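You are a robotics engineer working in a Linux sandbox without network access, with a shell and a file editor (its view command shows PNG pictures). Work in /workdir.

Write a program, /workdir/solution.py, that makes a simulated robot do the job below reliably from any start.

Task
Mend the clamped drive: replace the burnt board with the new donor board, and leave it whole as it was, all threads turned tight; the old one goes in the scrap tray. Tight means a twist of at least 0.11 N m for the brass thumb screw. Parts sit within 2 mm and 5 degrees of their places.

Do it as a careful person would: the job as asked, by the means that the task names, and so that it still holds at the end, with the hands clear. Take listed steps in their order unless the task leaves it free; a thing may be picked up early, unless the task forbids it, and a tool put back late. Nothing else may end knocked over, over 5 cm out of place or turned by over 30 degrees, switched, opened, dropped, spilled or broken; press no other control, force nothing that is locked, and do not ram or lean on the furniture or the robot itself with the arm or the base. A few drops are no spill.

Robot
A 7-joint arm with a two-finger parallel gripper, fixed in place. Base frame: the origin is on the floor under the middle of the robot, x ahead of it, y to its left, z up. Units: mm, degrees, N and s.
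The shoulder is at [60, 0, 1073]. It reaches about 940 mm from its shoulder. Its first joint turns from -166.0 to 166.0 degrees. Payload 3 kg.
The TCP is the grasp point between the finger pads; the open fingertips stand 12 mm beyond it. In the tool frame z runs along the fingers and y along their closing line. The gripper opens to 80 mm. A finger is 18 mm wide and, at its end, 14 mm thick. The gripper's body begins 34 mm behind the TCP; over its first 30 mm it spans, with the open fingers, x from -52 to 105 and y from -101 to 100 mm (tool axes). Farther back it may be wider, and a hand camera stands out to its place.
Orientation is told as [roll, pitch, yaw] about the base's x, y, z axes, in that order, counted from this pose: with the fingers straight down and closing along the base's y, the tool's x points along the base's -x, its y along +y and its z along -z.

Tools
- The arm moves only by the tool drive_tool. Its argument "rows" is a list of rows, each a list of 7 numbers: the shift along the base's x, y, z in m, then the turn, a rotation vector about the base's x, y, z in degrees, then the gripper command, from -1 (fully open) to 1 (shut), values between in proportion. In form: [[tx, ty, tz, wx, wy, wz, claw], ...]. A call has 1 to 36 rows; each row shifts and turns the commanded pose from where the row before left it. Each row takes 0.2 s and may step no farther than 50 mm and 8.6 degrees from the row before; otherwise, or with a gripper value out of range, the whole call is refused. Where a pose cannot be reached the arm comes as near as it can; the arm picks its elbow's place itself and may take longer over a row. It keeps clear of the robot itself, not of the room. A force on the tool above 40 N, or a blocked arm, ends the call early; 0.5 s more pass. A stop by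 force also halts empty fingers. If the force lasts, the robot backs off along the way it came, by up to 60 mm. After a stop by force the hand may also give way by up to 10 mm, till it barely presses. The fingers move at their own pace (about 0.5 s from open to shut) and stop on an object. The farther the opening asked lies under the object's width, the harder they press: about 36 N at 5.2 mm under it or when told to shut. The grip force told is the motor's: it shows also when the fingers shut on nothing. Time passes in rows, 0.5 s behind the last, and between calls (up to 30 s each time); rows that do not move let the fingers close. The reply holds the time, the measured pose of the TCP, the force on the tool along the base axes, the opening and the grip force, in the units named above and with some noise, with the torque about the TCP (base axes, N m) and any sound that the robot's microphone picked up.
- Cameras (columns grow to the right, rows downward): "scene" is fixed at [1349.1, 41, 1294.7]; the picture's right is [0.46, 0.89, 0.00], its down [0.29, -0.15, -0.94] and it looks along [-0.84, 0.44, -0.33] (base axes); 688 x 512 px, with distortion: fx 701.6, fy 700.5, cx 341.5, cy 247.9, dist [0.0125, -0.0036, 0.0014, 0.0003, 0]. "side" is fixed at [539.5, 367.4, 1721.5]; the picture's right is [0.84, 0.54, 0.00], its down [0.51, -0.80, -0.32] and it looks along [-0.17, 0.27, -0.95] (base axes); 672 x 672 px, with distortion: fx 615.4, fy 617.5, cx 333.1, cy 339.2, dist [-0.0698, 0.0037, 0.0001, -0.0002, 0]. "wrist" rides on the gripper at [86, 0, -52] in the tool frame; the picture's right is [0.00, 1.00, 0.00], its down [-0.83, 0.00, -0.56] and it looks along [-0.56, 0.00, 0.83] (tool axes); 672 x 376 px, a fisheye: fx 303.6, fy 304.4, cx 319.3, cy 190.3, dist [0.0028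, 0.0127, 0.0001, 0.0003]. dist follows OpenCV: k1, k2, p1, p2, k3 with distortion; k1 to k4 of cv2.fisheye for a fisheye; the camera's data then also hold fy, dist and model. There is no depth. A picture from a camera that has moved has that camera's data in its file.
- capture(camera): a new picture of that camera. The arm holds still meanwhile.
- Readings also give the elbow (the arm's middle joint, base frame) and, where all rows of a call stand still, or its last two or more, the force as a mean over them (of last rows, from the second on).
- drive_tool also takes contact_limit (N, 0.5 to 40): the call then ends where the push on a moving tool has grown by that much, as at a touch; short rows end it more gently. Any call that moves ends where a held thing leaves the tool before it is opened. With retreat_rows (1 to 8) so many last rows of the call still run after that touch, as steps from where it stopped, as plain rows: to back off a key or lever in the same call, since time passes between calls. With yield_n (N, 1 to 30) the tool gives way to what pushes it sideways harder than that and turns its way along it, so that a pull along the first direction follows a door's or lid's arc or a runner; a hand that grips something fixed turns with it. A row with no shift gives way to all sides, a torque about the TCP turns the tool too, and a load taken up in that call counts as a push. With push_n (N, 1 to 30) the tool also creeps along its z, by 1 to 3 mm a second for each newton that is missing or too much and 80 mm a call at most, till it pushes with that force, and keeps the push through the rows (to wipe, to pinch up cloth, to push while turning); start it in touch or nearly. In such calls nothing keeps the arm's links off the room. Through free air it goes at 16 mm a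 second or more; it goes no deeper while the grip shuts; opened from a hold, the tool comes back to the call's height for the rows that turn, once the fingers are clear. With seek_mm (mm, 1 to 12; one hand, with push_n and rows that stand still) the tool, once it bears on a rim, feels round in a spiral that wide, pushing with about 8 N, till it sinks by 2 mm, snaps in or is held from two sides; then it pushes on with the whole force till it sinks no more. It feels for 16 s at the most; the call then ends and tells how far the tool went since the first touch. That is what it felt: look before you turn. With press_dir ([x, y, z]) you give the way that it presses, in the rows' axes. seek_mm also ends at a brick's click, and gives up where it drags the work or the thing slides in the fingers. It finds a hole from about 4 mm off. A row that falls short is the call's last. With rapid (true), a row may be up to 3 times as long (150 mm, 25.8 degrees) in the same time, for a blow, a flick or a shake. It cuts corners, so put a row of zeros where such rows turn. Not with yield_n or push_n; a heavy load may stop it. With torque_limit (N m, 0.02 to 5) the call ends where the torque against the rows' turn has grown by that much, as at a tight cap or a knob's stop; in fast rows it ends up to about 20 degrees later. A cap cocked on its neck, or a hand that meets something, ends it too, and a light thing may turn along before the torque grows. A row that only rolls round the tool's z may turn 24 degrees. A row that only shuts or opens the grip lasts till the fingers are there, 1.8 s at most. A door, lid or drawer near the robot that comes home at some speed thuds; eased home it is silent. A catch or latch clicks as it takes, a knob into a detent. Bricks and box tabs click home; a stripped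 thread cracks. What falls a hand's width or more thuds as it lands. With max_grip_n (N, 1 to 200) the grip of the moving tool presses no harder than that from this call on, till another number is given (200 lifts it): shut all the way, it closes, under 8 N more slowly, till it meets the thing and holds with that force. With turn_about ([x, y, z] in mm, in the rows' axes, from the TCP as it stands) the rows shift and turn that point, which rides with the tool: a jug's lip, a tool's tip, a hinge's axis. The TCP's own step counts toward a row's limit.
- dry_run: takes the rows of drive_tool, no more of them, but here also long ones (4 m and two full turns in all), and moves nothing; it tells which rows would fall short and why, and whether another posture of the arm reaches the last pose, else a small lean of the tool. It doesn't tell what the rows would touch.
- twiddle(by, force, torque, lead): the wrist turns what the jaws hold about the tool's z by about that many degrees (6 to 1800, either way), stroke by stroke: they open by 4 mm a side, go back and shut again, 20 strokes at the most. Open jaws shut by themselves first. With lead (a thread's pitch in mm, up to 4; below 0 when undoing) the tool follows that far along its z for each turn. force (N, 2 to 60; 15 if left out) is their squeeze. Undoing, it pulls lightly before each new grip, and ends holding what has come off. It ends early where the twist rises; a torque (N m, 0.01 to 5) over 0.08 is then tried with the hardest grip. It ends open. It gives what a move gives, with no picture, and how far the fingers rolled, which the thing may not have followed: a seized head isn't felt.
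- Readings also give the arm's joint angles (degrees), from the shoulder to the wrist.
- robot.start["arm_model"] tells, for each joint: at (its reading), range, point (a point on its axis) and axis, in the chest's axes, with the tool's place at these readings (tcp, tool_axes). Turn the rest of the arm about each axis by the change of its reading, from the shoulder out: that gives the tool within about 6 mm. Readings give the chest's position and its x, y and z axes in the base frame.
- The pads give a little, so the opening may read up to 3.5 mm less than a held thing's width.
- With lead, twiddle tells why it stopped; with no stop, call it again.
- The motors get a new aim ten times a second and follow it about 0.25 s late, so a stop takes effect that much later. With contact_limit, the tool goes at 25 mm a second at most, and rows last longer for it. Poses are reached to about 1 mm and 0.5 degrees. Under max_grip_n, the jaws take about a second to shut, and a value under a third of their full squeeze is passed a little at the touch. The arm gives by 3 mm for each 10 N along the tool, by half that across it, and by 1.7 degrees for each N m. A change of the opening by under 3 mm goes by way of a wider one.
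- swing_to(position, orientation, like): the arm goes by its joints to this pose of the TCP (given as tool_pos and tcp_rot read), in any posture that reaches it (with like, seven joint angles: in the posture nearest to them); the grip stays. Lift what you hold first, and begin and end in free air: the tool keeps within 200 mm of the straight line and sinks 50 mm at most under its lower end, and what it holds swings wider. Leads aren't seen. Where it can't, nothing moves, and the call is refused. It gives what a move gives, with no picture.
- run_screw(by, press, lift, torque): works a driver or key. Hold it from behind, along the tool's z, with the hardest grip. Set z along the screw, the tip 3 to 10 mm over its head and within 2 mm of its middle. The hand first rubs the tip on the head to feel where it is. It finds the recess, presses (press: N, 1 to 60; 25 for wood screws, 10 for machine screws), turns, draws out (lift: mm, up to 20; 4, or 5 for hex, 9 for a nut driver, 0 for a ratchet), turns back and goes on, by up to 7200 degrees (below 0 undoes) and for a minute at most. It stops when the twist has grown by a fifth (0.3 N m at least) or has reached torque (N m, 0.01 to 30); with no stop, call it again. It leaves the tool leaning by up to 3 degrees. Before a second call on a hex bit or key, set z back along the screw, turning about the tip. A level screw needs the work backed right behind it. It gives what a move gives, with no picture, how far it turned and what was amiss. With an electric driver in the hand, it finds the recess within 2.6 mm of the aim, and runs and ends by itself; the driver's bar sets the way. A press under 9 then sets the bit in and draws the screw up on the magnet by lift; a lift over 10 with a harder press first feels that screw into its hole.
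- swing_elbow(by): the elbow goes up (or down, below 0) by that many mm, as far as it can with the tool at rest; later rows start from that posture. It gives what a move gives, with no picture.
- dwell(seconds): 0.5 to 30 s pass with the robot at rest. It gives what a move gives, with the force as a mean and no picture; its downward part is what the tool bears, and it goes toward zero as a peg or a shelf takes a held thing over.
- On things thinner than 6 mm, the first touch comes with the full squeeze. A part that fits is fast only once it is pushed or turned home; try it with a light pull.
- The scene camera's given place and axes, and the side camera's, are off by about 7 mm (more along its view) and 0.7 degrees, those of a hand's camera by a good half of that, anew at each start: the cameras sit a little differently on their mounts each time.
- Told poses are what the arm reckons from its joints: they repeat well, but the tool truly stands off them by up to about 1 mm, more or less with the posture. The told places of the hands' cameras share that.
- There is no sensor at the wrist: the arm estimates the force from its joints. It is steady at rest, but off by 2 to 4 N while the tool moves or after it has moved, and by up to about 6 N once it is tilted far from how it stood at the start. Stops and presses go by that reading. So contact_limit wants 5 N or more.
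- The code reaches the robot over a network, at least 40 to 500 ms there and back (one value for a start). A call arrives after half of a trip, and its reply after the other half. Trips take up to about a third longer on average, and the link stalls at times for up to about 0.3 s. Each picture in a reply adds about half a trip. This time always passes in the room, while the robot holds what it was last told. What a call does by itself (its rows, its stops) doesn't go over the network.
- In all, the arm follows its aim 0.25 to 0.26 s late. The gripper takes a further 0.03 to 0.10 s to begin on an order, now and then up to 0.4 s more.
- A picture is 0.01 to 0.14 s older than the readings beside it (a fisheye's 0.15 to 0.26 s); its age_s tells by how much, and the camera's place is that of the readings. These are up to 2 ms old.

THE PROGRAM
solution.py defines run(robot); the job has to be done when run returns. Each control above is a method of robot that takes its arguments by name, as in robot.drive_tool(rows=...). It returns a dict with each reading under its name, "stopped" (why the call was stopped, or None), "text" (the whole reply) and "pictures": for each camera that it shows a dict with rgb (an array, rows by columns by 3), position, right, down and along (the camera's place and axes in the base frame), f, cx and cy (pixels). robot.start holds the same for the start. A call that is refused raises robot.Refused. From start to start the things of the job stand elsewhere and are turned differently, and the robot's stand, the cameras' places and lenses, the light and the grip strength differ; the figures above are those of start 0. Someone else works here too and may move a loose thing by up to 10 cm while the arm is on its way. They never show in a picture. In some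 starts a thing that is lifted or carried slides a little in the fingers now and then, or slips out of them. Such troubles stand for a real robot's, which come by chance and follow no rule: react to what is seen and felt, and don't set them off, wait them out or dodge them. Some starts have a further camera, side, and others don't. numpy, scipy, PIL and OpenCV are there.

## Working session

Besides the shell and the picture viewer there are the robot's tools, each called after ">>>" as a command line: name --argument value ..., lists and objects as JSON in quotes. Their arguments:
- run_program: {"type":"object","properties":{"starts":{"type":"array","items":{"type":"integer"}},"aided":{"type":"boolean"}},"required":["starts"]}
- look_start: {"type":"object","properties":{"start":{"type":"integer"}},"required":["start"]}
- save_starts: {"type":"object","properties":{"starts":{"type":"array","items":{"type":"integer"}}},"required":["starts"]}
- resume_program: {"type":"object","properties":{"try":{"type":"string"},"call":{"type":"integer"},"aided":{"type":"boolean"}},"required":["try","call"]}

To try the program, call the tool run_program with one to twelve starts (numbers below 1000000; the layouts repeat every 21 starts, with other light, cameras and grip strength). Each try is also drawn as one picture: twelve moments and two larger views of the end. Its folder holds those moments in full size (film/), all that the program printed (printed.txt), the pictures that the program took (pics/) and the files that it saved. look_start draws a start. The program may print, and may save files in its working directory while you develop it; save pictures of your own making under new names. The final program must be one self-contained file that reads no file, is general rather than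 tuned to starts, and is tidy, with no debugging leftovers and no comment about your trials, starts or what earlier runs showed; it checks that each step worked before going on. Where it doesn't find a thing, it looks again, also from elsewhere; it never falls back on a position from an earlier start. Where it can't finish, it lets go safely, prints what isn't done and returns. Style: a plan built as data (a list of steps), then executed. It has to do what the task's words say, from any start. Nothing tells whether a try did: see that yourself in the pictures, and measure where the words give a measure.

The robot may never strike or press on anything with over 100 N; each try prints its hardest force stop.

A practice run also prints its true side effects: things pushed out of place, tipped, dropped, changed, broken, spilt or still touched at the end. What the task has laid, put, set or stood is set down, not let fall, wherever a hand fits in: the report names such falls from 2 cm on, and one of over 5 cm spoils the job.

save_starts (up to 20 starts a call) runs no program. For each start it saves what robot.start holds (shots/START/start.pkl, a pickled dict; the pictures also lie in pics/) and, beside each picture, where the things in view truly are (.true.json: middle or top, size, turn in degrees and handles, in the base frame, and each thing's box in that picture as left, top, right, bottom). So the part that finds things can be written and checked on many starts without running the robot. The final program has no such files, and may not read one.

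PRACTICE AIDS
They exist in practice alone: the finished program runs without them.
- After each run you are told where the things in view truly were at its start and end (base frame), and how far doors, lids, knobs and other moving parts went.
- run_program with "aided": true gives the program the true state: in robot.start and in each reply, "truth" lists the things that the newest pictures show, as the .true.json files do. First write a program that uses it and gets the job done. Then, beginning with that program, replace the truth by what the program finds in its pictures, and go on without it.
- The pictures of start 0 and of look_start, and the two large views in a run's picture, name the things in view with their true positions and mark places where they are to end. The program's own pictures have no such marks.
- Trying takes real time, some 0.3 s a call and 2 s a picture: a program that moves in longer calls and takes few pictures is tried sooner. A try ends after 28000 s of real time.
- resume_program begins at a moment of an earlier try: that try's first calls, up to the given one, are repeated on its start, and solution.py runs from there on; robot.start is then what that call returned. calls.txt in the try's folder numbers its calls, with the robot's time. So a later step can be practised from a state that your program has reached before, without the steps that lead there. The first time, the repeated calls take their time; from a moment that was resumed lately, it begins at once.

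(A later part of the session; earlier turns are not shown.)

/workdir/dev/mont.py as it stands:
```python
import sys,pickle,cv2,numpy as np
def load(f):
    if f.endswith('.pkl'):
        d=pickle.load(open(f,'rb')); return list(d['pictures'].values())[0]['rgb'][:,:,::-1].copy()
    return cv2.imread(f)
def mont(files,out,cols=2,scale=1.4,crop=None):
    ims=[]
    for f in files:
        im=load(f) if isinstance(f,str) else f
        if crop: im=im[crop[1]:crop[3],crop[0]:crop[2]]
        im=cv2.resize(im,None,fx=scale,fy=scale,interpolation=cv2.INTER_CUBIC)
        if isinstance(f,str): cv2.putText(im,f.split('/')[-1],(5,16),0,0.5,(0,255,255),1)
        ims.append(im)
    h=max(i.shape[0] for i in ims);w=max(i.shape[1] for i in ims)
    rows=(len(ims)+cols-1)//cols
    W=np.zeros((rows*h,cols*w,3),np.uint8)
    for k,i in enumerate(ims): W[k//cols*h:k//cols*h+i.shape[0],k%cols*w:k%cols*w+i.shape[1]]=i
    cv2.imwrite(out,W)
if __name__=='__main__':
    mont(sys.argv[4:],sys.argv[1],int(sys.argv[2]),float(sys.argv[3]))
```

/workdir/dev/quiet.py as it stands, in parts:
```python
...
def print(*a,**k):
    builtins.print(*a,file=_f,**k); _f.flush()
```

```bash
cd /workdir; for r in runs/011*; do echo $r $(grep -c HELD $r/log.txt) $(grep -c MOVED $r/log.txt) $(grep hard $r/log.txt | tail -1); grep -E "MOVED" $r/log.txt | cut -c1-150; [ $(grep -c HELD $r/log.txt) -gt 4 ] && grep HELD $r/log.txt | cut -c1-170; done
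```

```text
runs/011_start10 9 0 hard -47.0 41.7 0.09
   HELD brass thumb screw t 143.4 [-0.3  1.3 16.5] 268 0 gap 16.5 at [446.7, 633.2, 834.5] None
   HELD brass thumb screw t 146.8 [ 2.2 -0.3 15.9] 268 0 gap 16.5 at [446.7, 633.0, 834.9] None
   HELD brass thumb screw t 150.2 [ 0.2 -1.3 16. ] 268 0 gap 16.5 at [446.7, 633.1, 835.0] None
   HELD burnt board t 176.1 [-0.5 -1.3  4.2] 270 0 gap 49.2 at [444.7, 634.5, 805.2] None
   HELD burnt board t 180.2 [ 0.1 -1.   5.2] 270 3 gap 49.0 at [577.0, 540.1, 821.2] None
   HELD donor board t 202.8 [ 0.2 -1.1  6.8] 270 0 gap 49.2 at [242.0, 519.4, 821.8] None
   HELD brass thumb screw t 225.7 [ 0.7 -1.9 14.7] 268 0 gap 16.8 at [380.2, 489.7, 830.7] None
   HELD brass thumb screw t 227.8 [ 3.1 -1.8 14.7] 269 4 gap 16.5 at [447.2, 633.1, 832.7] None
   HELD brass thumb screw t 232.1 [ 3.1 -1.2 15. ] 268 0 gap 16.8 at [445.8, 636.1, 812.0] stopped in row 5: the force on the tool changed by as much as was asked; the co
runs/011_start11 5 0 hard -42.0 47.4 0.13
   HELD brass thumb screw t 145.8 [ 0.8 -0.7 12.4] 270 1 gap 16.8 at [447.7, 632.3, 834.4] None
   HELD brass thumb screw t 152.5 [ 0.1  1.  12.4] 270 1 gap 16.8 at [447.0, 633.1, 834.4] None
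   HELD burnt board t 176.0 [-0.1  1.2  6.7] 270 0 gap 49.2 at [446.2, 634.9, 806.7] None
   HELD donor board t 200.5 [0.  0.9 6.5] 270 0 gap 49.2 at [223.9, 494.0, 821.5] None
   HELD brass thumb screw t 221.6 [-0.8  1.  13.3] 270 0 gap 16.5 at [380.0, 490.2, 831.3] None
runs/011_start12 6 0 hard -47.0 39.1 0.07
   HELD brass thumb screw t 139.0 [-0.9  0.4 14.1] 267 1 gap 16.8 at [396.5, 682.0, 835.1] None
   HELD burnt board t 164.7 [-0.   0.3  5.7] 270 0 gap 49.2 at [395.3, 685.0, 805.7] None
   HELD donor board t 185.5 [-0.3 -0.   5. ] 270 0 gap 49.2 at [170.0, 608.7, 821.0] None
   HELD brass thumb screw t 202.3 [-0.1  0.2 13.7] 267 1 gap 16.7 at [330.2, 539.9, 831.7] None
   HELD brass thumb screw t 204.0 [ 2.4 -0.3 14.1] 266 3 gap 16.8 at [397.7, 683.4, 832.1] None
   HELD brass thumb screw t 207.0 [ 2.9  0.1 14.8] 266 0 gap 16.8 at [397.1, 685.9, 811.8] stopped in row 5: the force on the tool changed by as much as was asked; the co
runs/011_start13 4 0 hard -173.0 35.7 0.39
runs/011_start14 6 1 hard 132.0 39.0 0.11
   MOVED burnt board t 168.1 [466.0, 590.0, 760.0] -1.0 -> [475.0, 591.0, 760.0] -3.0 0
   HELD brass thumb screw t 129.2 [ 0.4  0.2 13.6] 87 0 gap 16.7 at [346.8, 682.7, 833.6] None
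   HELD burnt board t 158.0 [ 0.9 -0.1  6.5] 270 0 gap 49.2 at [344.9, 684.9, 806.5] None
   HELD burnt board t 163.3 [ 1.6 11.1 30.6] 269 0 gap 25.5 at [476.8, 590.4, 790.7] stopped in row 3: the held thing left the tool; the commanded pose is now the measure
   HELD burnt board t 166.2 [ 0.7 11.7 16.9] 269 0 gap 0.0 at [477.6, 590.7, 777.0] stopped in row 11: the force on the tool changed by as much as was asked; the commande
   HELD donor board t 181.3 [1.3 0.8 5.9] 270 0 gap 49.2 at [146.9, 691.3, 821.9] None
   HELD brass thumb screw t 200.9 [ 0.3  0.7 13.9] 88 1 gap 16.8 at [280.7, 539.3, 830.9] None
runs/011_start6 4 0 hard -47.0 41.5 0.22
runs/011_start7 11 10 hard -56.0 31.4 -0.04
   MOVED scrap tray t 181.7 [527.0, 540.0, 763.0] 0.0 -> [531.0, 541.0, 763.0] 0.0 0
   MOVED donor board t 201.9 [396.0, 637.0, 803.0] 0.0 -> [375.0, 641.0, 794.0] 5.0 7
   MOVED donor board t 238.7 [375.0, 644.0, 794.0] 6.0 -> [351.0, 646.0, 792.0] -6.0 6
   MOVED donor board t 241.6 [351.0, 646.0, 792.0] -6.0 -> [350.0, 640.0, 793.0] 0.0 5
   MOVED donor board t 244.3 [350.0, 640.0, 793.0] 0.0 -> [358.0, 650.0, 794.0] 2.0 4
   MOVED donor board t 247.0 [358.0, 650.0, 794.0] 2.0 -> [358.0, 656.0, 794.0] 0.0 4
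   MOVED donor board t 249.6 [358.0, 656.0, 794.0] 0.0 -> [357.0, 663.0, 796.0] -4.0 8
   MOVED donor board t 257.6 [357.0, 664.0, 795.0] -6.0 -> [358.0, 668.0, 795.0] -11.0 8
   MOVED donor board t 259.2 [358.0, 668.0, 795.0] -11.0 -> [331.0, 674.0, 787.0] -17.0 5
   MOVED burnt board t 259.2 [382.0, 637.0, 792.0] -5.0 -> [386.0, 626.0, 793.0] 4.0 9
   HELD brass thumb screw t 142.2 [-0.5  0.5 14.9] 270 1 gap 16.8 at [396.5, 632.3, 834.9] None
   HELD brass thumb screw t 145.5 [ 1.4 -0.5 16.5] 269 2 gap 16.5 at [396.5, 632.7, 835.5] None
   HELD brass thumb screw t 148.8 [ 2.1 -0.2 18.2] 269 5 gap 16.5 at [396.9, 633.0, 835.2] None
   HELD burnt board t 170.4 [-0.2  0.1  5.7] 270 0 gap 49.3 at [395.1, 634.8, 805.7] None
   HELD burnt board t 172.3 [ 0.7  6.2 27.5] 274 7 gap 17.1 at [395.1, 634.6, 821.5] stopped in row 3: the held thing left the tool; the commanded pose is now the measure
   HELD burnt board t 174.7 [-94.1 138.6  26.3] 274 7 gap 0.0 at [527.3, 539.6, 820.5] None
   HELD burnt board t 176.2 [-93.3 137.7  -3.8] 274 7 gap 0.0 at [526.5, 540.4, 790.7] None
   HELD burnt board t 179.8 [-94.5 137.6 -25.4] 274 7 gap 0.0 at [527.2, 540.5, 768.1] stopped in row 15: the force on the tool changed by as much as was asked; the comma
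   HELD donor board t 194.6 [ 0.1 -0.4  6.9] 270 0 gap 49.3 at [194.6, 606.2, 821.9] None
   HELD donor board t 198.6 [ 0.2 -0.2  5.9] 270 2 gap 49.3 at [395.8, 637.2, 808.9] None
   HELD brass thumb screw t 213.0 [ 0.3 -0.1 13.4] 269 1 gap 16.8 at [330.0, 491.3, 832.4] None
runs/011_start8 4 0 hard 135.0 44.1 0.21
```

```bash
cd /workdir/dev; python3 - <<'E'
from mont import *
fs=[]
for r in ('010_start1','010_start9','011_start7','011_start10'):
    for t in ('c4','s2','s3','r3','r4','r5'): fs.append(f'../runs/{r}/snap_{t}.pkl')
mont(fs,'/tmp/m.png',6,2.2,(255,190,400,340))
E
```

```text
(no output)
```

View /tmp/m.png

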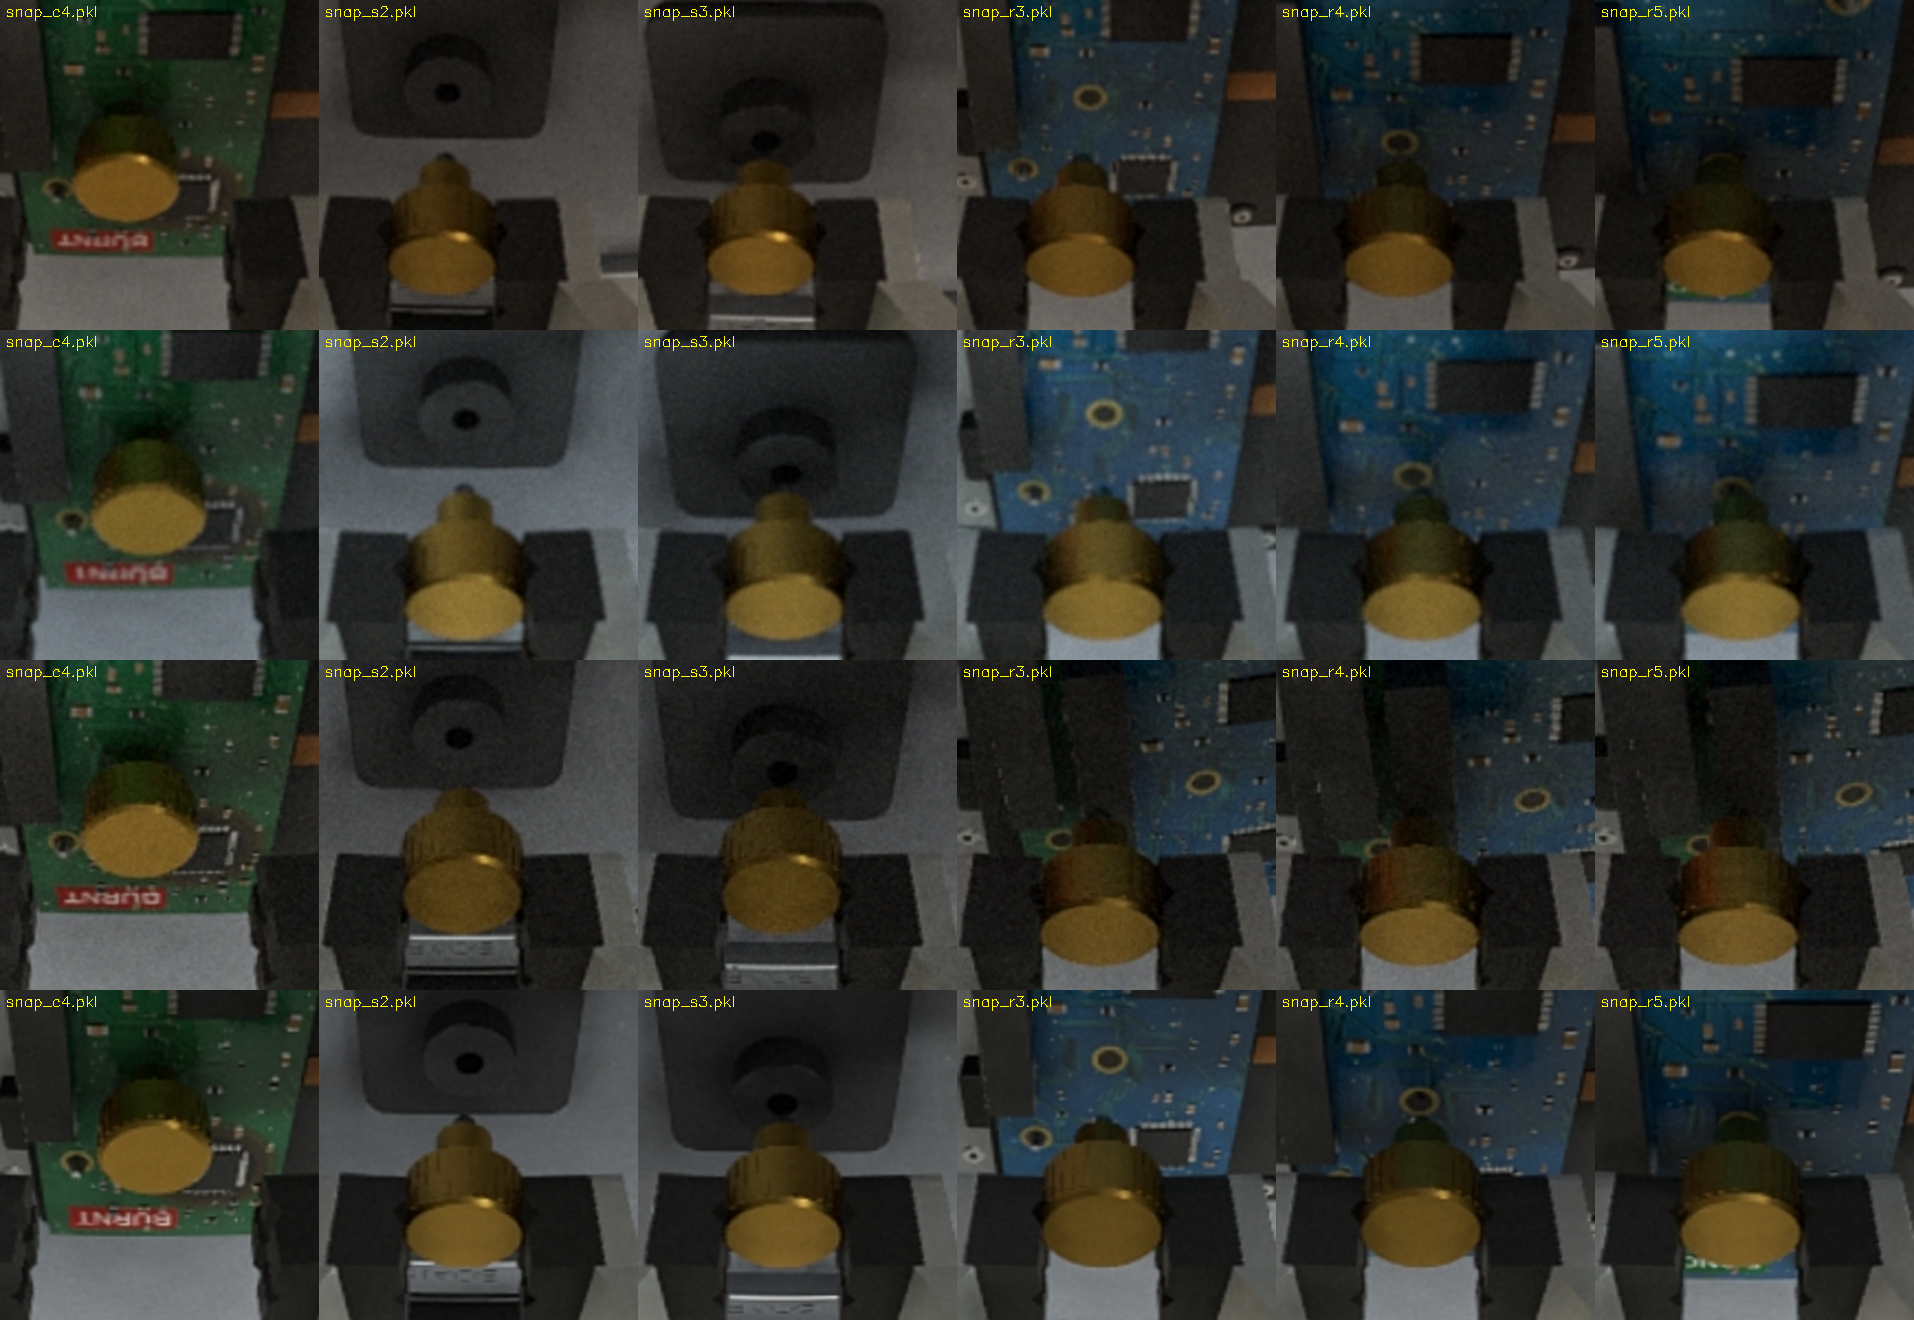

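```bash
cd /workdir/dev; python3 - <<'E'
from mont import *
fs=['../runs/010_start3/snap_d6.pkl','../runs/011_start13/snap_d4.pkl','../runs/011_start8/snap_b3.pkl','../runs/011_start12/snap_c4.pkl']
mont(fs,'/tmp/m.png',2,2.4,(190,110,580,376))
E
```

```text
(no output)
```

View /tmp/m.png

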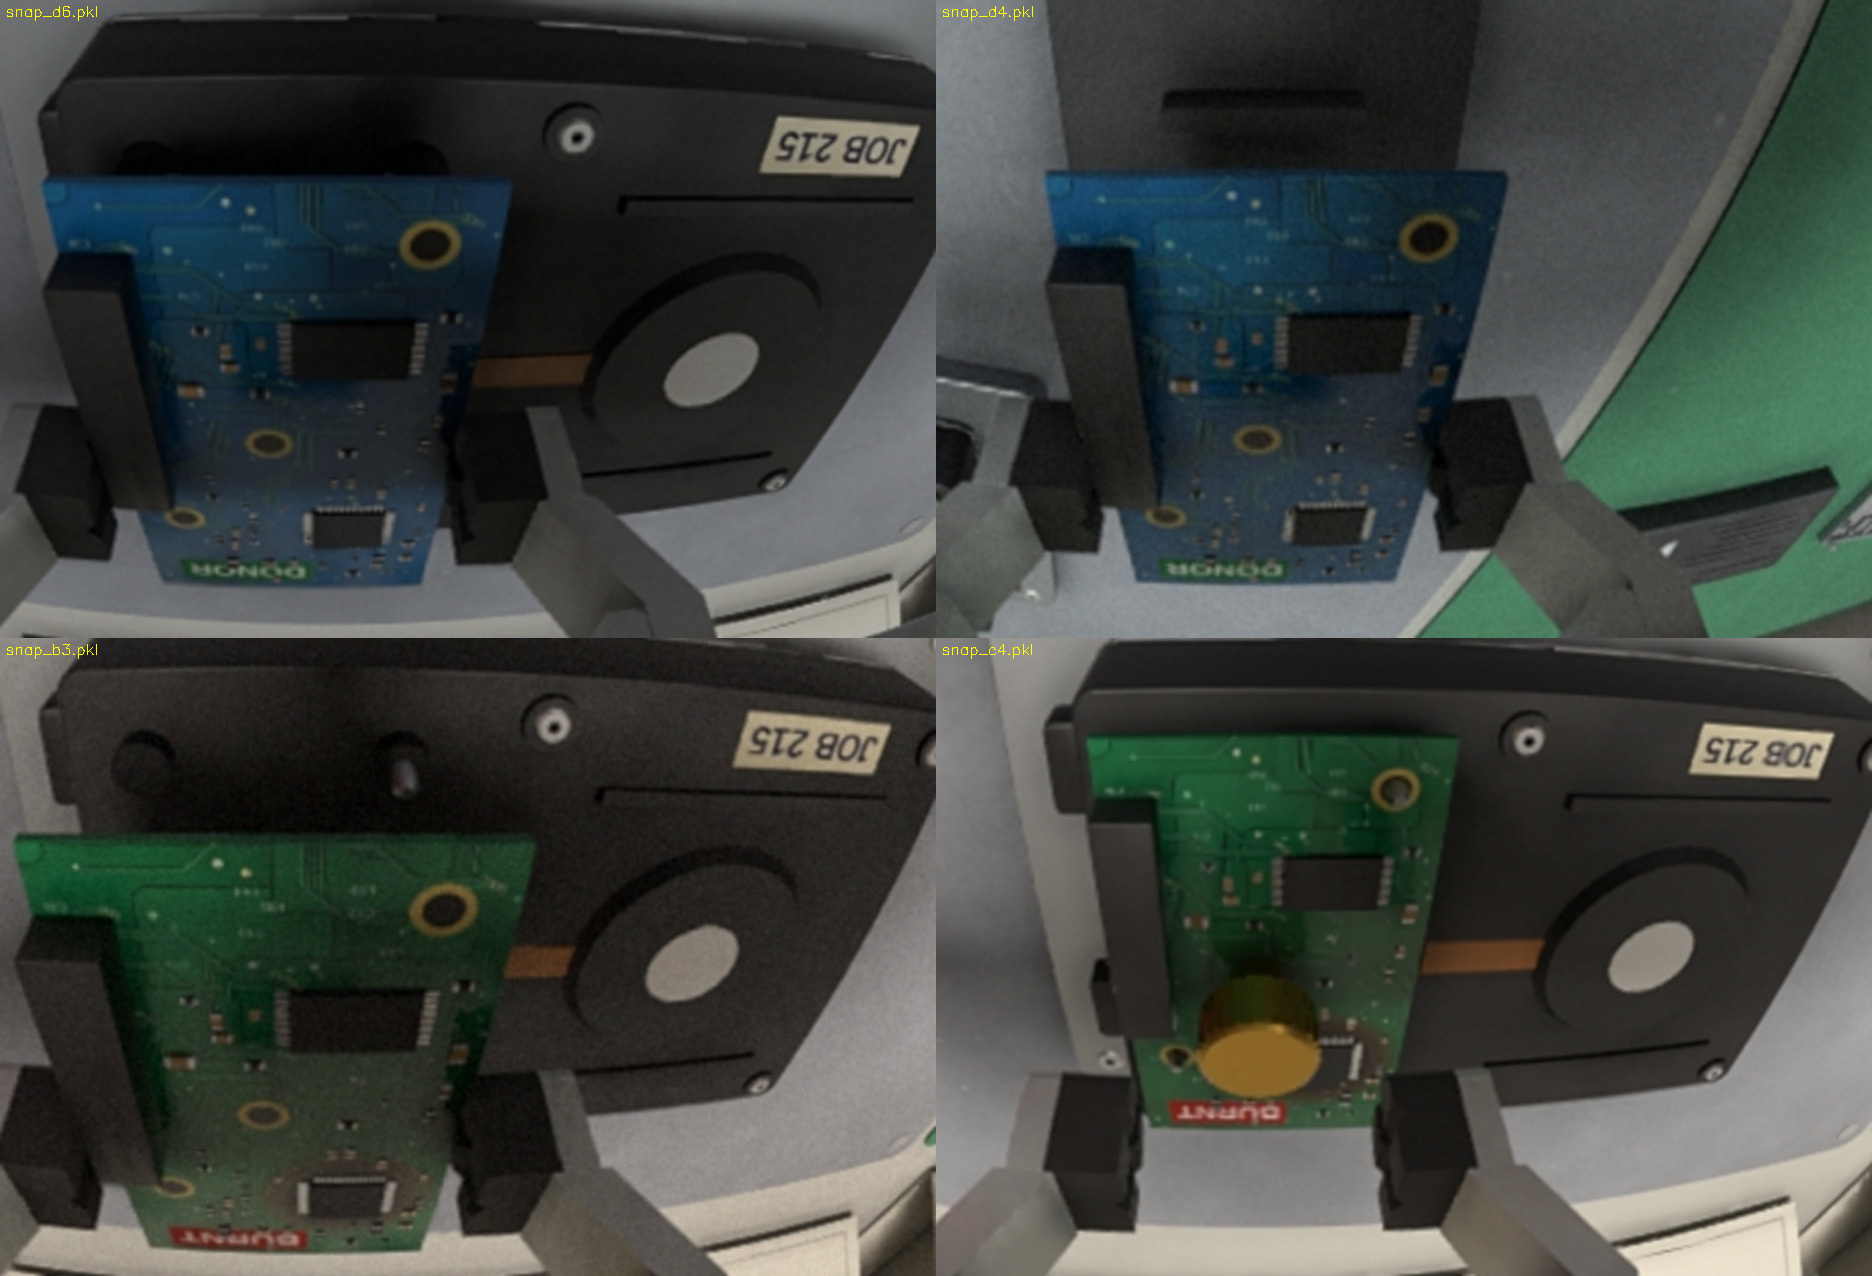

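```bash
cd /workdir/dev; cat > p1_vision.py <<'E'
"""Mends the clamped drive: swaps its burnt board for the donor board and tightens the thumb screw.

Lengths are in mm and angles in degrees. A pose is a 4 x 4 matrix in the base frame.
"""
from collections import namedtuple

import cv2
import numpy as np
from scipy.ndimage import gaussian_filter1d, map_coordinates
from scipy.optimize import least_squares
from scipy.spatial.transform import Rotation

# ---------------------------------------------------------------- the parts, as they are built

BENCH_GUESS = 752.0          # the mat's height: a first guess, measured before anything is touched

# A board's frame lies in the middle of its upper face, with the connector along its +x edge.
BOARD_HALF = np.array([25.0, 46.0])
BOARD_THICK = 1.6
CONNECTOR = np.array([[16.5, -36.0, 0.0], [25.0, 8.0, 7.0]])
CHIPS = [((-10.0, 22.0), (13.0, 13.0)), ((-9.0, -22.0), (15.0, 10.0))]
PIN_HOLES = [(-17.0, -38.0), (17.0, 20.0)]
SCREW_HOLE = (2.0, -2.0)
RING_RADIUS = 2.9

# The drive's frame is that of a board seated on it. Its marks are bright discs: x, y, z, radius.
SEAT_HEIGHT = 35.6
DRIVE_TOP = -5.6
DRIVE_MARKS = [(-70.0, 0.0, -2.5, 9.0), (-37.0, -43.0, -3.0, 2.5), (-37.0, 43.0, -3.0, 2.5),
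               (-113.0, -43.0, -3.0, 2.5), (-113.0, 43.0, -3.0, 2.5)]

# The screw's frame lies in the middle of its head's top, with z pointing away from the tip.
HEAD_RADIUS, HEAD_LENGTH = 9.0, 10.0
NECK_RADIUS, SHOULDER, SCREW_LENGTH = 4.5, 19.0, 24.0
PITCH = 0.7

# The frames of the screw rest and the tray lie on the mat, under their middles.
REST_HALF, REST_PLATE, REST_TOP, REST_BORE = 22.0, 6.0, 14.0, 2.5
TRAY_HALF, TRAY_FLOOR, TRAY_RIM = np.array([50.0, 70.0]), 4.0, 22.0
DONOR_HEIGHT = 15.6


# ---------------------------------------------------------------- poses

def pose(at=(0, 0, 0), turn=(0, 0, 0)):
    """The pose at a point, turned by a rotation vector."""
    m = np.eye(4)
    m[:3, :3] = Rotation.from_rotvec(np.asarray(turn, float), degrees=True).as_matrix()
    m[:3, 3] = at
    return m


def level(at, yaw):
    return pose(at, (0, 0, yaw))


def apply(m, points):
    return np.asarray(points, float) @ m[:3, :3].T + m[:3, 3]


def nudged(m, step):
    """The pose shifted by step[:3] and turned about its own origin by step[3:], in base axes."""
    out = pose(turn=step[3:]) @ m
    out[:3, 3] = m[:3, 3] + step[:3]
    return out


def heading(m):
    return np.degrees(np.arctan2(m[1, 0] - m[0, 1], m[0, 0] + m[1, 1]))


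def tilt(m):
    return np.degrees(np.arccos(np.clip(m[2, 2], -1, 1)))


def turn_between(a, b):
    return Rotation.from_matrix(b[:3, :3] @ a[:3, :3].T).as_rotvec(degrees=True)


def wrap(angle):
    return (angle + 180) % 360 - 180


inv, norm = np.linalg.inv, np.linalg.norm


# ---------------------------------------------------------------- pictures

def colour_layers(rgb):
    """Colour contrasts of a picture, after balancing its colour and brightness on its greys."""
    img = rgb.astype(np.float32)
    for limit in (0.35, 0.2):
        few = img[::4, ::4].reshape(-1, 3)
        top = few.max(1)
        grey = few[(top > 45) & (top < 235) & (np.ptp(few, axis=1) < limit * top)]
        if len(grey) > 100:
            img = img * (120 / np.median(grey, axis=0))
    r, g, b = cv2.split(img)
    light = (r + g + b) / 3
    return {"green": g - (r + b) / 2, "blue": b - r, "red": r - g, "gold": np.maximum(r - b, -10),
            "light": light, "dark": -light, "rgb": img}


class View:
    """A picture with its camera, and the boxes (pose, corners) that hide things in it."""

    def __init__(self, picture, mount=np.eye(4), blocks=()):
        self.told = np.eye(4)
        axes = np.array([picture["right"], picture["down"], picture["along"]], float).T
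        self.told[:3, :3] = Rotation.from_matrix(axes).as_matrix()
        self.told[:3, 3] = picture["position"]
        self.camera = self.told @ mount
        self.focal = np.array([picture["f"], picture.get("fy", picture["f"])])
        self.middle = np.array([picture["cx"], picture["cy"]])
        self.dist = np.array(picture.get("dist", np.zeros(5)), float)
        self.fisheye = picture.get("model") == "fisheye"
        self.size = np.array(picture["rgb"].shape[1::-1])
        self.layers = colour_layers(picture["rgb"])
        self.blocks = list(blocks)

    @property
    def eye(self):
        return self.camera[:3, 3]

    def project(self, points, camera=None):
        camera = self.camera if camera is None else camera
        q = (np.asarray(points, float) - camera[:3, 3]) @ camera[:3, :3]
        side = np.hypot(q[..., 0], q[..., 1]) + 1e-9
        angle = np.arctan2(side, q[..., 2])
        if self.fisheye:
            radius = angle * np.polyval([*self.dist[3::-1], 1], angle ** 2)
        else:
            radius = np.tan(np.minimum(angle, 1.0))
            radius = radius * np.polyval([self.dist[4], self.dist[1], self.dist[0], 1], radius ** 2)
        pixels = q[..., :2] * (radius / side)[..., None] * self.focal + self.middle
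        return np.where((angle < (1.08 if self.fisheye else 0.9))[..., None], pixels, pixels * 0 - 1e3)

    def shows(self, points, blocks=()):
        """Which points lie inside the picture and behind none of the boxes."""
        pixels = self.project(points)
        seen = np.all((pixels > 3) & (pixels < self.size - 4), axis=-1)
        for frame, (low, high) in self.blocks + list(blocks):
            eye = apply(inv(frame), self.eye)
            way = apply(inv(frame), points) - eye + 1e-9
            a, b = (low - eye) / way, (high - eye) / way
            enter, leave = np.minimum(a, b).max(-1), np.maximum(a, b).min(-1)
            seen &= ~((enter < leave) & (enter < 1) & (leave > 0))
        return seen

    def plan(self, centre, reach, step):
        """The colours on the level plane through centre (rows along y), and where it is in view."""
        ticks = np.arange(-reach, reach + step / 2, step)
        x, y = np.meshgrid(ticks, ticks)
        points = np.dstack([x, y, 0 * x]) + centre
        pixels = self.project(points).astype(np.float32)
        rgb = cv2.remap(self.layers["rgb"], pixels[..., 0], pixels[..., 1], cv2.INTER_LINEAR)
        return rgb, self.shows(points), points


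def likeness(rgb, colour):
    """From 0 to 1, how much each pixel looks like one of the job's colours."""
    r, g, b = cv2.split(rgb)
    top = rgb.max(-1) + 15
    measure, start, full = {
        "green": (lambda: (g - np.maximum(r, b)) / top, 0.04, 0.18),
        "blue": (lambda: np.minimum(b - r, 3 * (b - g)) / top, 0.12, 0.35),
        "red": (lambda: (r - 1.3 * np.maximum(g, b)) / top, 0.10, 0.30),
        "gold": (lambda: np.minimum(g - b, 4 * (r - g) + 0.2 * top) / top, 0.15, 0.35),
        "dark": (lambda: -top / np.maximum(cv2.GaussianBlur(top, (0, 0), 25), 1), -0.95, -0.65),
    }[colour]
    return np.clip((measure() - start) / (full - start), 0, 1).astype(np.float32)


def search(view, colour, shape, size, centre, reach, yaws, step=2.0, count=3):
    """The places on a level plane where a shape fits a colour best, as (score, pose), best first.

    shape(x, y) is 1 where the colour should be, -1 where it should not and 0 where it is all one.
    """
    rgb, seen, points = view.plan(np.asarray(centre, float), reach + size, step)
    signed = (2 * likeness(rgb, colour) - 1) * seen
    half = int(size / step)
    x, y = np.meshgrid(*[np.arange(-half, half + 1) * step] * 2)
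    scores = []
    for yaw in np.radians(yaws):
        want = shape(x * np.cos(yaw) + y * np.sin(yaw), y * np.cos(yaw) - x * np.sin(yaw))
        weights = 0.5 * (want > 0) / (want > 0).sum() - 0.5 * (want < 0) / (want < 0).sum()
        scores.append(cv2.matchTemplate(signed.astype(np.float32), weights.astype(np.float32), cv2.TM_CCORR))
    best, best_yaw = np.max(scores, 0), np.argmax(scores, 0)
    found = []
    for _ in range(count):
        row, col = np.unravel_index(best.argmax(), best.shape)
        found.append((float(best[row, col]), level(points[row + half, col + half], yaws[best_yaw[row, col]])))
        cv2.circle(best, (int(col), int(row)), half, -1.0, -1)
    return found


def inside(x, y, half, margin=0.0, at=(0, 0)):
    return (abs(x - at[0]) < half[0] + margin) & (abs(y - at[1]) < half[1] + margin)


def board_shape(x, y):
    want = 2.0 * inside(x, y, BOARD_HALF) - inside(x, y, BOARD_HALF, 9)
    want[inside(x, y, np.ptp(CONNECTOR, axis=0) / 2, 0, CONNECTOR.mean(0))] = -1
    for at, size in CHIPS:
        want[inside(x, y, np.array(size) / 2, 0, at)] = -1
    return want


def tray_shape(x, y):
    return 2.0 * inside(x, y, TRAY_HALF) - inside(x, y, TRAY_HALF, 14)


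def rest_shape(x, y):
    return 2.0 * inside(x, y, (REST_HALF, REST_HALF)) - inside(x, y, (REST_HALF, REST_HALF), 9)


def head_shape(x, y):
    return 2.0 * (np.hypot(x, y) < HEAD_RADIUS) - (np.hypot(x, y) < HEAD_RADIUS + 6)


# ---------------------------------------------------------------- fitting models to edges

# Points along an outline that runs anticlockwise round the colour layer's high side. A ridge is
# a thin line of that colour. boxes are the parts of the thing itself that may hide the outline.
Outline = namedtuple("Outline", "points tangents layer ridge boxes", defaults=(False, ()))
Marks = namedtuple("Marks", "points normals offsets weights")
Fit = namedtuple("Fit", "pose shares")


def arc(centre, radius, layer, count, start=0.0, end=2 * np.pi, **more):
    angle = start + (end - start) * (np.arange(count) + 0.5) / count
    cos, sin, zero = np.cos(angle), np.sin(angle), np.zeros(count)
    return Outline(np.c_[cos, sin, zero] * radius + centre,
                   np.c_[-sin, cos, zero] * np.sign(end - start), layer, **more)


def line(a, b, layer, count, **more):
    a, b = np.array(a, float), np.array(b, float)
    along = (np.arange(count)[:, None] + 0.5) / count
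    return Outline(a + (b - a) * along, np.tile((b - a) / norm(b - a), (count, 1)), layer, **more)


def slab(half, top, bottom, eye, layer, corner, **more):
    """The four sides of a slab's outline; a side that faces the camera ends at its lower edge."""
    sides = []
    for x, y in ((1, 0), (0, 1), (-1, 0), (0, -1)):
        out, along = np.array([x, y, 0.0]), np.array([-y, x, 0.0])
        reach, length = abs(out[:2] @ half), abs(along[:2] @ half) - corner
        middle = out * reach + [0, 0, bottom if eye @ out > reach else top]
        sides.append(line(middle - along * length, middle + along * length, layer, int(length / 1.6), **more))
    return sides


def board_model(colour, screwed=False):
    """Four sides, then the gold rings round the holes."""
    boxes = [CONNECTOR + [[-1, -1, -2], [1.5, 1, 0.5]]]
    if screwed:
        boxes.append(np.array([[-10, -10, 0], [10, 10, SHOULDER]]) + [*SCREW_HOLE, 0])
    holes = PIN_HOLES + ([] if screwed else [SCREW_HOLE])
    rings = [arc((*at, 0), RING_RADIUS, "gold", 16, ridge=True, boxes=boxes) for at in holes]
    return lambda eye: slab(BOARD_HALF, 0, -BOARD_THICK / 2, eye, colour, 2, boxes=boxes) + rings


def drive_model(eye):
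    return [arc(mark[:3], mark[3], "light", 24 if mark[3] > 5 else 12) for mark in DRIVE_MARKS]


def tray_model(eye):
    return slab(TRAY_HALF, TRAY_RIM, TRAY_RIM - 2, eye, "red", 14)


def rest_model(eye):
    return slab(np.array([REST_HALF] * 2), REST_PLATE, 0, eye, "dark", 6)


def bore_model(eye):
    return [arc((0, 0, REST_TOP), REST_BORE, "dark", 20)]


def screw_model(eye):
    """The far rim of the head's top, its near rim, and the outlines of the head and the neck."""
    near = np.arctan2(eye[1], eye[0])
    parts = [arc((0, 0, 0), HEAD_RADIUS - 0.3, "gold", 24, near + 1.65, near + 2 * np.pi - 1.65),
             arc((0, 0, 0), HEAD_RADIUS - 0.6, "light", 16, near - 1.3, near + 1.3)]
    for side in (-1, 1):
        parts.append(arc((0, 0, -HEAD_LENGTH), HEAD_RADIUS, "gold", 7, *sorted([near + side * 0.65, near + side * 1.35])))
        edge = np.array([np.cos(near + side * 1.5), np.sin(near + side * 1.5), 0])
        ends = [edge * HEAD_RADIUS - [0, 0, z] for z in (1, HEAD_LENGTH - 1)]
        parts.append(line(*ends[::-side], "gold", 6))
    head = np.array([[-HEAD_RADIUS, -HEAD_RADIUS, -HEAD_LENGTH], [HEAD_RADIUS, HEAD_RADIUS, 0]]) * [0.9, 0.9, 1]
    parts.append(arc((0, 0, -SHOULDER), NECK_RADIUS, "gold", 12, near - 1.4, near + 1.4, boxes=[head]))
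    return parts


def find_marks(view, outline, at, reach):
    """Looks across an outline, up to reach pixels to each side, for where the picture has it."""
    points = apply(at, outline.points)
    seen = view.shows(points, [(at, box) for box in outline.boxes])
    points = points[seen]
    pixels = view.project(points)
    along = view.project(points + 0.1 * outline.tangents[seen] @ at[:3, :3].T) - pixels
    along /= norm(along, axis=1, keepdims=True) + 1e-12
    normals = np.c_[-along[:, 1], along[:, 0]]
    offsets = np.arange(-reach - 3, reach + 3.1, 0.5)
    spots = (pixels[:, None, None] + normals[:, None, None] * offsets[None, :, None, None]
             + along[:, None, None] * np.array([-1.0, 0, 1.0])[None, None, :, None])
    profile = map_coordinates(view.layers[outline.layer], [spots[..., 1], spots[..., 0]], order=1, mode="nearest").mean(2)
    if outline.ridge:
        response = -12 * gaussian_filter1d(profile, 2.4, axis=1, order=2)
    else:
        response = -5 * gaussian_filter1d(profile, 1.8, axis=1, order=1)
    favour = np.where(abs(offsets) <= reach, 1 - 0.5 * (offsets / reach) ** 2, 0)
    is_peak = (response >= np.roll(response, 1, 1)) & (response >= np.roll(response, -1, 1))
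    peak = np.clip((response * favour * is_peak).argmax(1), 1, len(offsets) - 2)
    before, height, after = (response[np.arange(len(peak)), peak + k] for k in (-1, 0, 1))
    shift = offsets[peak] + 0.25 * np.clip((after - before) / (2 * height - before - after + 1e-6), -1, 1)
    weights = np.clip((height - 2) / 10, 0, 1) * (abs(offsets[peak]) <= reach)
    return Marks(outline.points[seen], normals, (normals * pixels).sum(1) + shift, weights)


def misses(view, marks, at, camera=None):
    return (view.project(apply(at, marks.points), camera) * marks.normals).sum(1) - marks.offsets


def gather(view, model, at, reach):
    return [find_marks(view, outline, at, reach) for outline in model(apply(inv(at), view.eye))]


def joined(parts):
    return Marks(*(np.concatenate(column) for column in zip(*parts)))


def fit(views, model, guess, slack, reaches=(10, 6, 3, 2)):
    """Moves a model from a guessed pose onto its edges in the pictures.

    slack is how far the guess may be off, in the order x, y, z and turns about them; 0 holds it.
    The result tells, for each outline, which share of it was found in place (nan: out of view).
    """
    slack = np.array(slack, float)
    free, step = slack > 0, np.zeros(6)

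    def placed(values):
        step[free] = values
        return nudged(guess, step)

    for reach in reaches:
        marks = [joined(gather(view, model, placed(step[free]), reach)) for view in views]
        soft = max(0.6, reach / 4)

        def cost(values):
            at = placed(values)
            off = np.concatenate([misses(v, m, at) for v, m in zip(views, marks)])
            weights = np.concatenate([m.weights for m in marks])
            return np.r_[weights * np.sign(off) * soft * np.sqrt(np.log1p((off / soft) ** 2)), values / slack[free]]

        step[free] = least_squares(cost, step[free], diff_step=None, max_nfev=15).x
    at = nudged(guess, step)
    shares = []
    for parts in zip(*[gather(view, model, at, 3) for view in views]):
        good = np.concatenate([(abs(misses(v, m, at)) < 1.2) & (m.weights > 0.15) for v, m in zip(views, parts)])
        shares.append(good.mean() if len(good) >= 4 else np.nan)
    return Fit(at, np.array(shares))
E
cat > off.py <<'E'
import pickle,glob,os,sys,time
from p1_vision import *
import p1_vision as V
from mont import mont
np.set_printoptions(precision=2,suppress=True,linewidth=160)
R0=np.diag([-1.,1.,-1.])
def toolpose(d):
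    m=np.eye(4); m[:3,:3]=Rotation.from_euler('xyz',d['tcp_rot'],degrees=True).as_matrix()@R0; m[:3,3]=d['tool_pos']; return m
def finger_blocks(tool,gap):
    out=[]
    for s in (-1,1):
        ys=sorted([s*(gap/2+0.3),s*(gap/2+15)]); out.append((tool,np.array([[-10,ys[0],-12],[10,ys[1],12.5]])))
        ys=sorted([s*(gap/2+6),s*(gap/2+34)]); out.append((tool,np.array([[-12,ys[0],-50],[12,ys[1],-9]])))
    return out
def load(run,tag,mount=np.eye(4)):
    d=pickle.load(open(f'../runs/{run}/snap_{tag}.pkl','rb')); tool=toolpose(d)
    v=View(d['pictures']['wrist'],mount,finger_blocks(tool,d['finger_gap'])); v.rgb=d['pictures']['wrist']['rgb']; v.tool=tool; v.d=d
    v.T={t['name']:t for t in d.get('truth',[]) if 'centre' in t}
    return v
def draw(v,items,scale=3,crop=None):
    im=cv2.resize(np.clip(v.layers['rgb'][:,:,::-1],0,255).astype(np.uint8),None,fx=scale,fy=scale,interpolation=cv2.INTER_CUBIC); allp=[]
    for model,at in items:
        for m in gather(v,model,at,3):
            if not len(m.points): continue
            px=v.project(apply(at,m.points)); e=misses(v,m,at); allp.append(px)
            for p,ee,w in zip(px,e,m.weights):
                cv2.circle(im,tuple(np.round((p+0.5)*scale-0.5).astype(int)),1,(255,255,255) if abs(ee)<1.2 and w>0.15 else (255,0,255),-1)
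    if crop is not None:
        c=((np.concatenate(allp).min(0)+np.concatenate(allp).max(0))/2*scale).astype(int); h=np.array(crop)*scale//2
        im=cv2.copyMakeBorder(im,h[1],h[1],h[0],h[0],0)[c[1]:c[1]+2*h[1],c[0]:c[0]+2*h[0]]
    return im
RUNS=sorted(os.path.basename(r) for r in glob.glob('../runs/01[01]_*'))
E
cat > t1.py <<'E'
from off import *
# coarse search from the start pictures
for s in range(20):
    st=pickle.load(open(f'../shots/{s}/start.pkl','rb'))
    import json
    tr=[t for t in json.load(open(f'../shots/{s}/pics/000_scene.true.json'))['things'] if t['name']=='burnt board'][0]['centre']
    out=[]
    t0=time.time()
    for cam in ('scene','wrist','side'):
        v=View(st['pictures'][cam])
        f=search(v,'green',board_shape,64,(200,0,788),850,np.arange(0,180,20),step=4)
        out.append(cam+' '+' '.join('%.2f(%d)'%(sc,norm(p[:2,3]-tr[:2])) for sc,p in f))
    print(s,' | '.join(out),'%.1fs'%(time.time()-t0))
E
python3 t1.py
```

```text
0 scene 0.40(21) 0.34(304) 0.30(661) | wrist 0.62(5) 0.18(792) 0.17(239) | side 0.62(5) 0.43(733) 0.42(351) 0.3s
1 scene 0.42(245) 0.42(569) 0.40(271) | wrist 0.64(7) 0.18(865) 0.18(191) | side 0.47(9) 0.44(707) 0.43(342) 0.2s
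2 scene 0.40(45) 0.36(327) 0.35(715) | wrist 0.46(7) 0.41(393) 0.41(388) | side 0.67(11) 0.43(534) 0.43(356) 0.2s
3 scene 0.52(9) 0.45(633) 0.42(299) | wrist 0.50(15) 0.42(389) 0.41(395) | side 0.64(9) 0.43(362) 0.43(587) 0.2s
4 scene 0.63(12) 0.42(356) 0.39(343) | wrist 0.62(5) 0.18(181) 0.18(943) | side 0.63(5) 0.43(366) 0.41(310) 0.2s
5 scene 0.44(3) 0.41(638) 0.40(286) | wrist 0.62(7) 0.47(366) 0.40(315) | side 0.50(9) 0.43(350) 0.40(296) 0.2s
6 scene 0.54(13) 0.42(280) 0.40(320) | wrist 0.53(3) 0.42(368) 0.41(371) | side 0.73(7) 0.46(353) 0.43(373) 0.2s
7 scene 0.38(273) 0.36(506) 0.33(15) | wrist 0.53(13) 0.43(401) 0.41(389) | side 0.69(10) 0.43(369) 0.42(367) 0.2s
8 scene 0.45(7) 0.42(295) 0.41(304) | wrist 0.42(380) 0.41(387) 0.38(338) | side 0.45(9) 0.44(360) 0.42(358) 0.2s
9 scene 0.50(3) 0.43(297) 0.41(307) | wrist 0.61(5) 0.44(380) 0.42(366) | side 0.66(7) 0.42(358) 0.41(732) 0.2s
10 scene 0.39(21) 0.34(234) 0.33(187) | wrist 0.50(12) 0.42(391) 0.40(393) | side 0.68(9) 0.43(369) 0.42(312) 0.2s
11 scene 0.47(11) 0.43(659) 0.40(304) | wrist 0.47(26) 0.43(379) 0.41(375) | side 0.64(5) 0.43(362) 0.42(446) 0.2s
12 scene 0.41(311) 0.40(333) 0.38(695) | wrist 0.58(1) 0.18(225) 0.18(1527) | side 0.67(7) 0.41(362) 0.37(309) 0.2s
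13 scene 0.49(16) 0.43(617) 0.41(310) | wrist 0.43(374) 0.40(379) 0.38(333) | side 0.68(1) 0.42(370) 0.42(597) 0.2s
14 scene 0.45(9) 0.40(286) 0.35(240) | wrist 0.62(3) 0.18(211) 0.18(1615) | side 0.53(12) 0.46(739) 0.46(329) 0.2s
15 scene 0.41(204) 0.38(273) 0.38(516) | wrist 0.61(15) 0.18(399) 0.18(1103) | side 0.63(5) 0.43(359) 0.43(304) 0.2s
16 scene 0.47(7) 0.42(662) 0.40(309) | wrist 0.50(29) 0.43(372) 0.42(373) | side 0.58(5) 0.43(357) 0.42(302) 0.2s
17 scene 0.42(274) 0.41(9) 0.40(296) | wrist 0.43(29) 0.42(380) 0.42(375) | side 0.65(4) 0.54(325) 0.52(356) 0.2s
18 scene 0.39(46) 0.36(534) 0.34(207) | wrist 0.64(8) 0.18(247) 0.18(720) | side 0.42(357) 0.41(5) 0.38(302) 0.2s
19 scene 0.54(39) 0.42(239) 0.39(298) | wrist 0.59(13) 0.18(284) 0.18(853) | side 0.70(14) 0.43(371) 0.41(354) 0.2s
```

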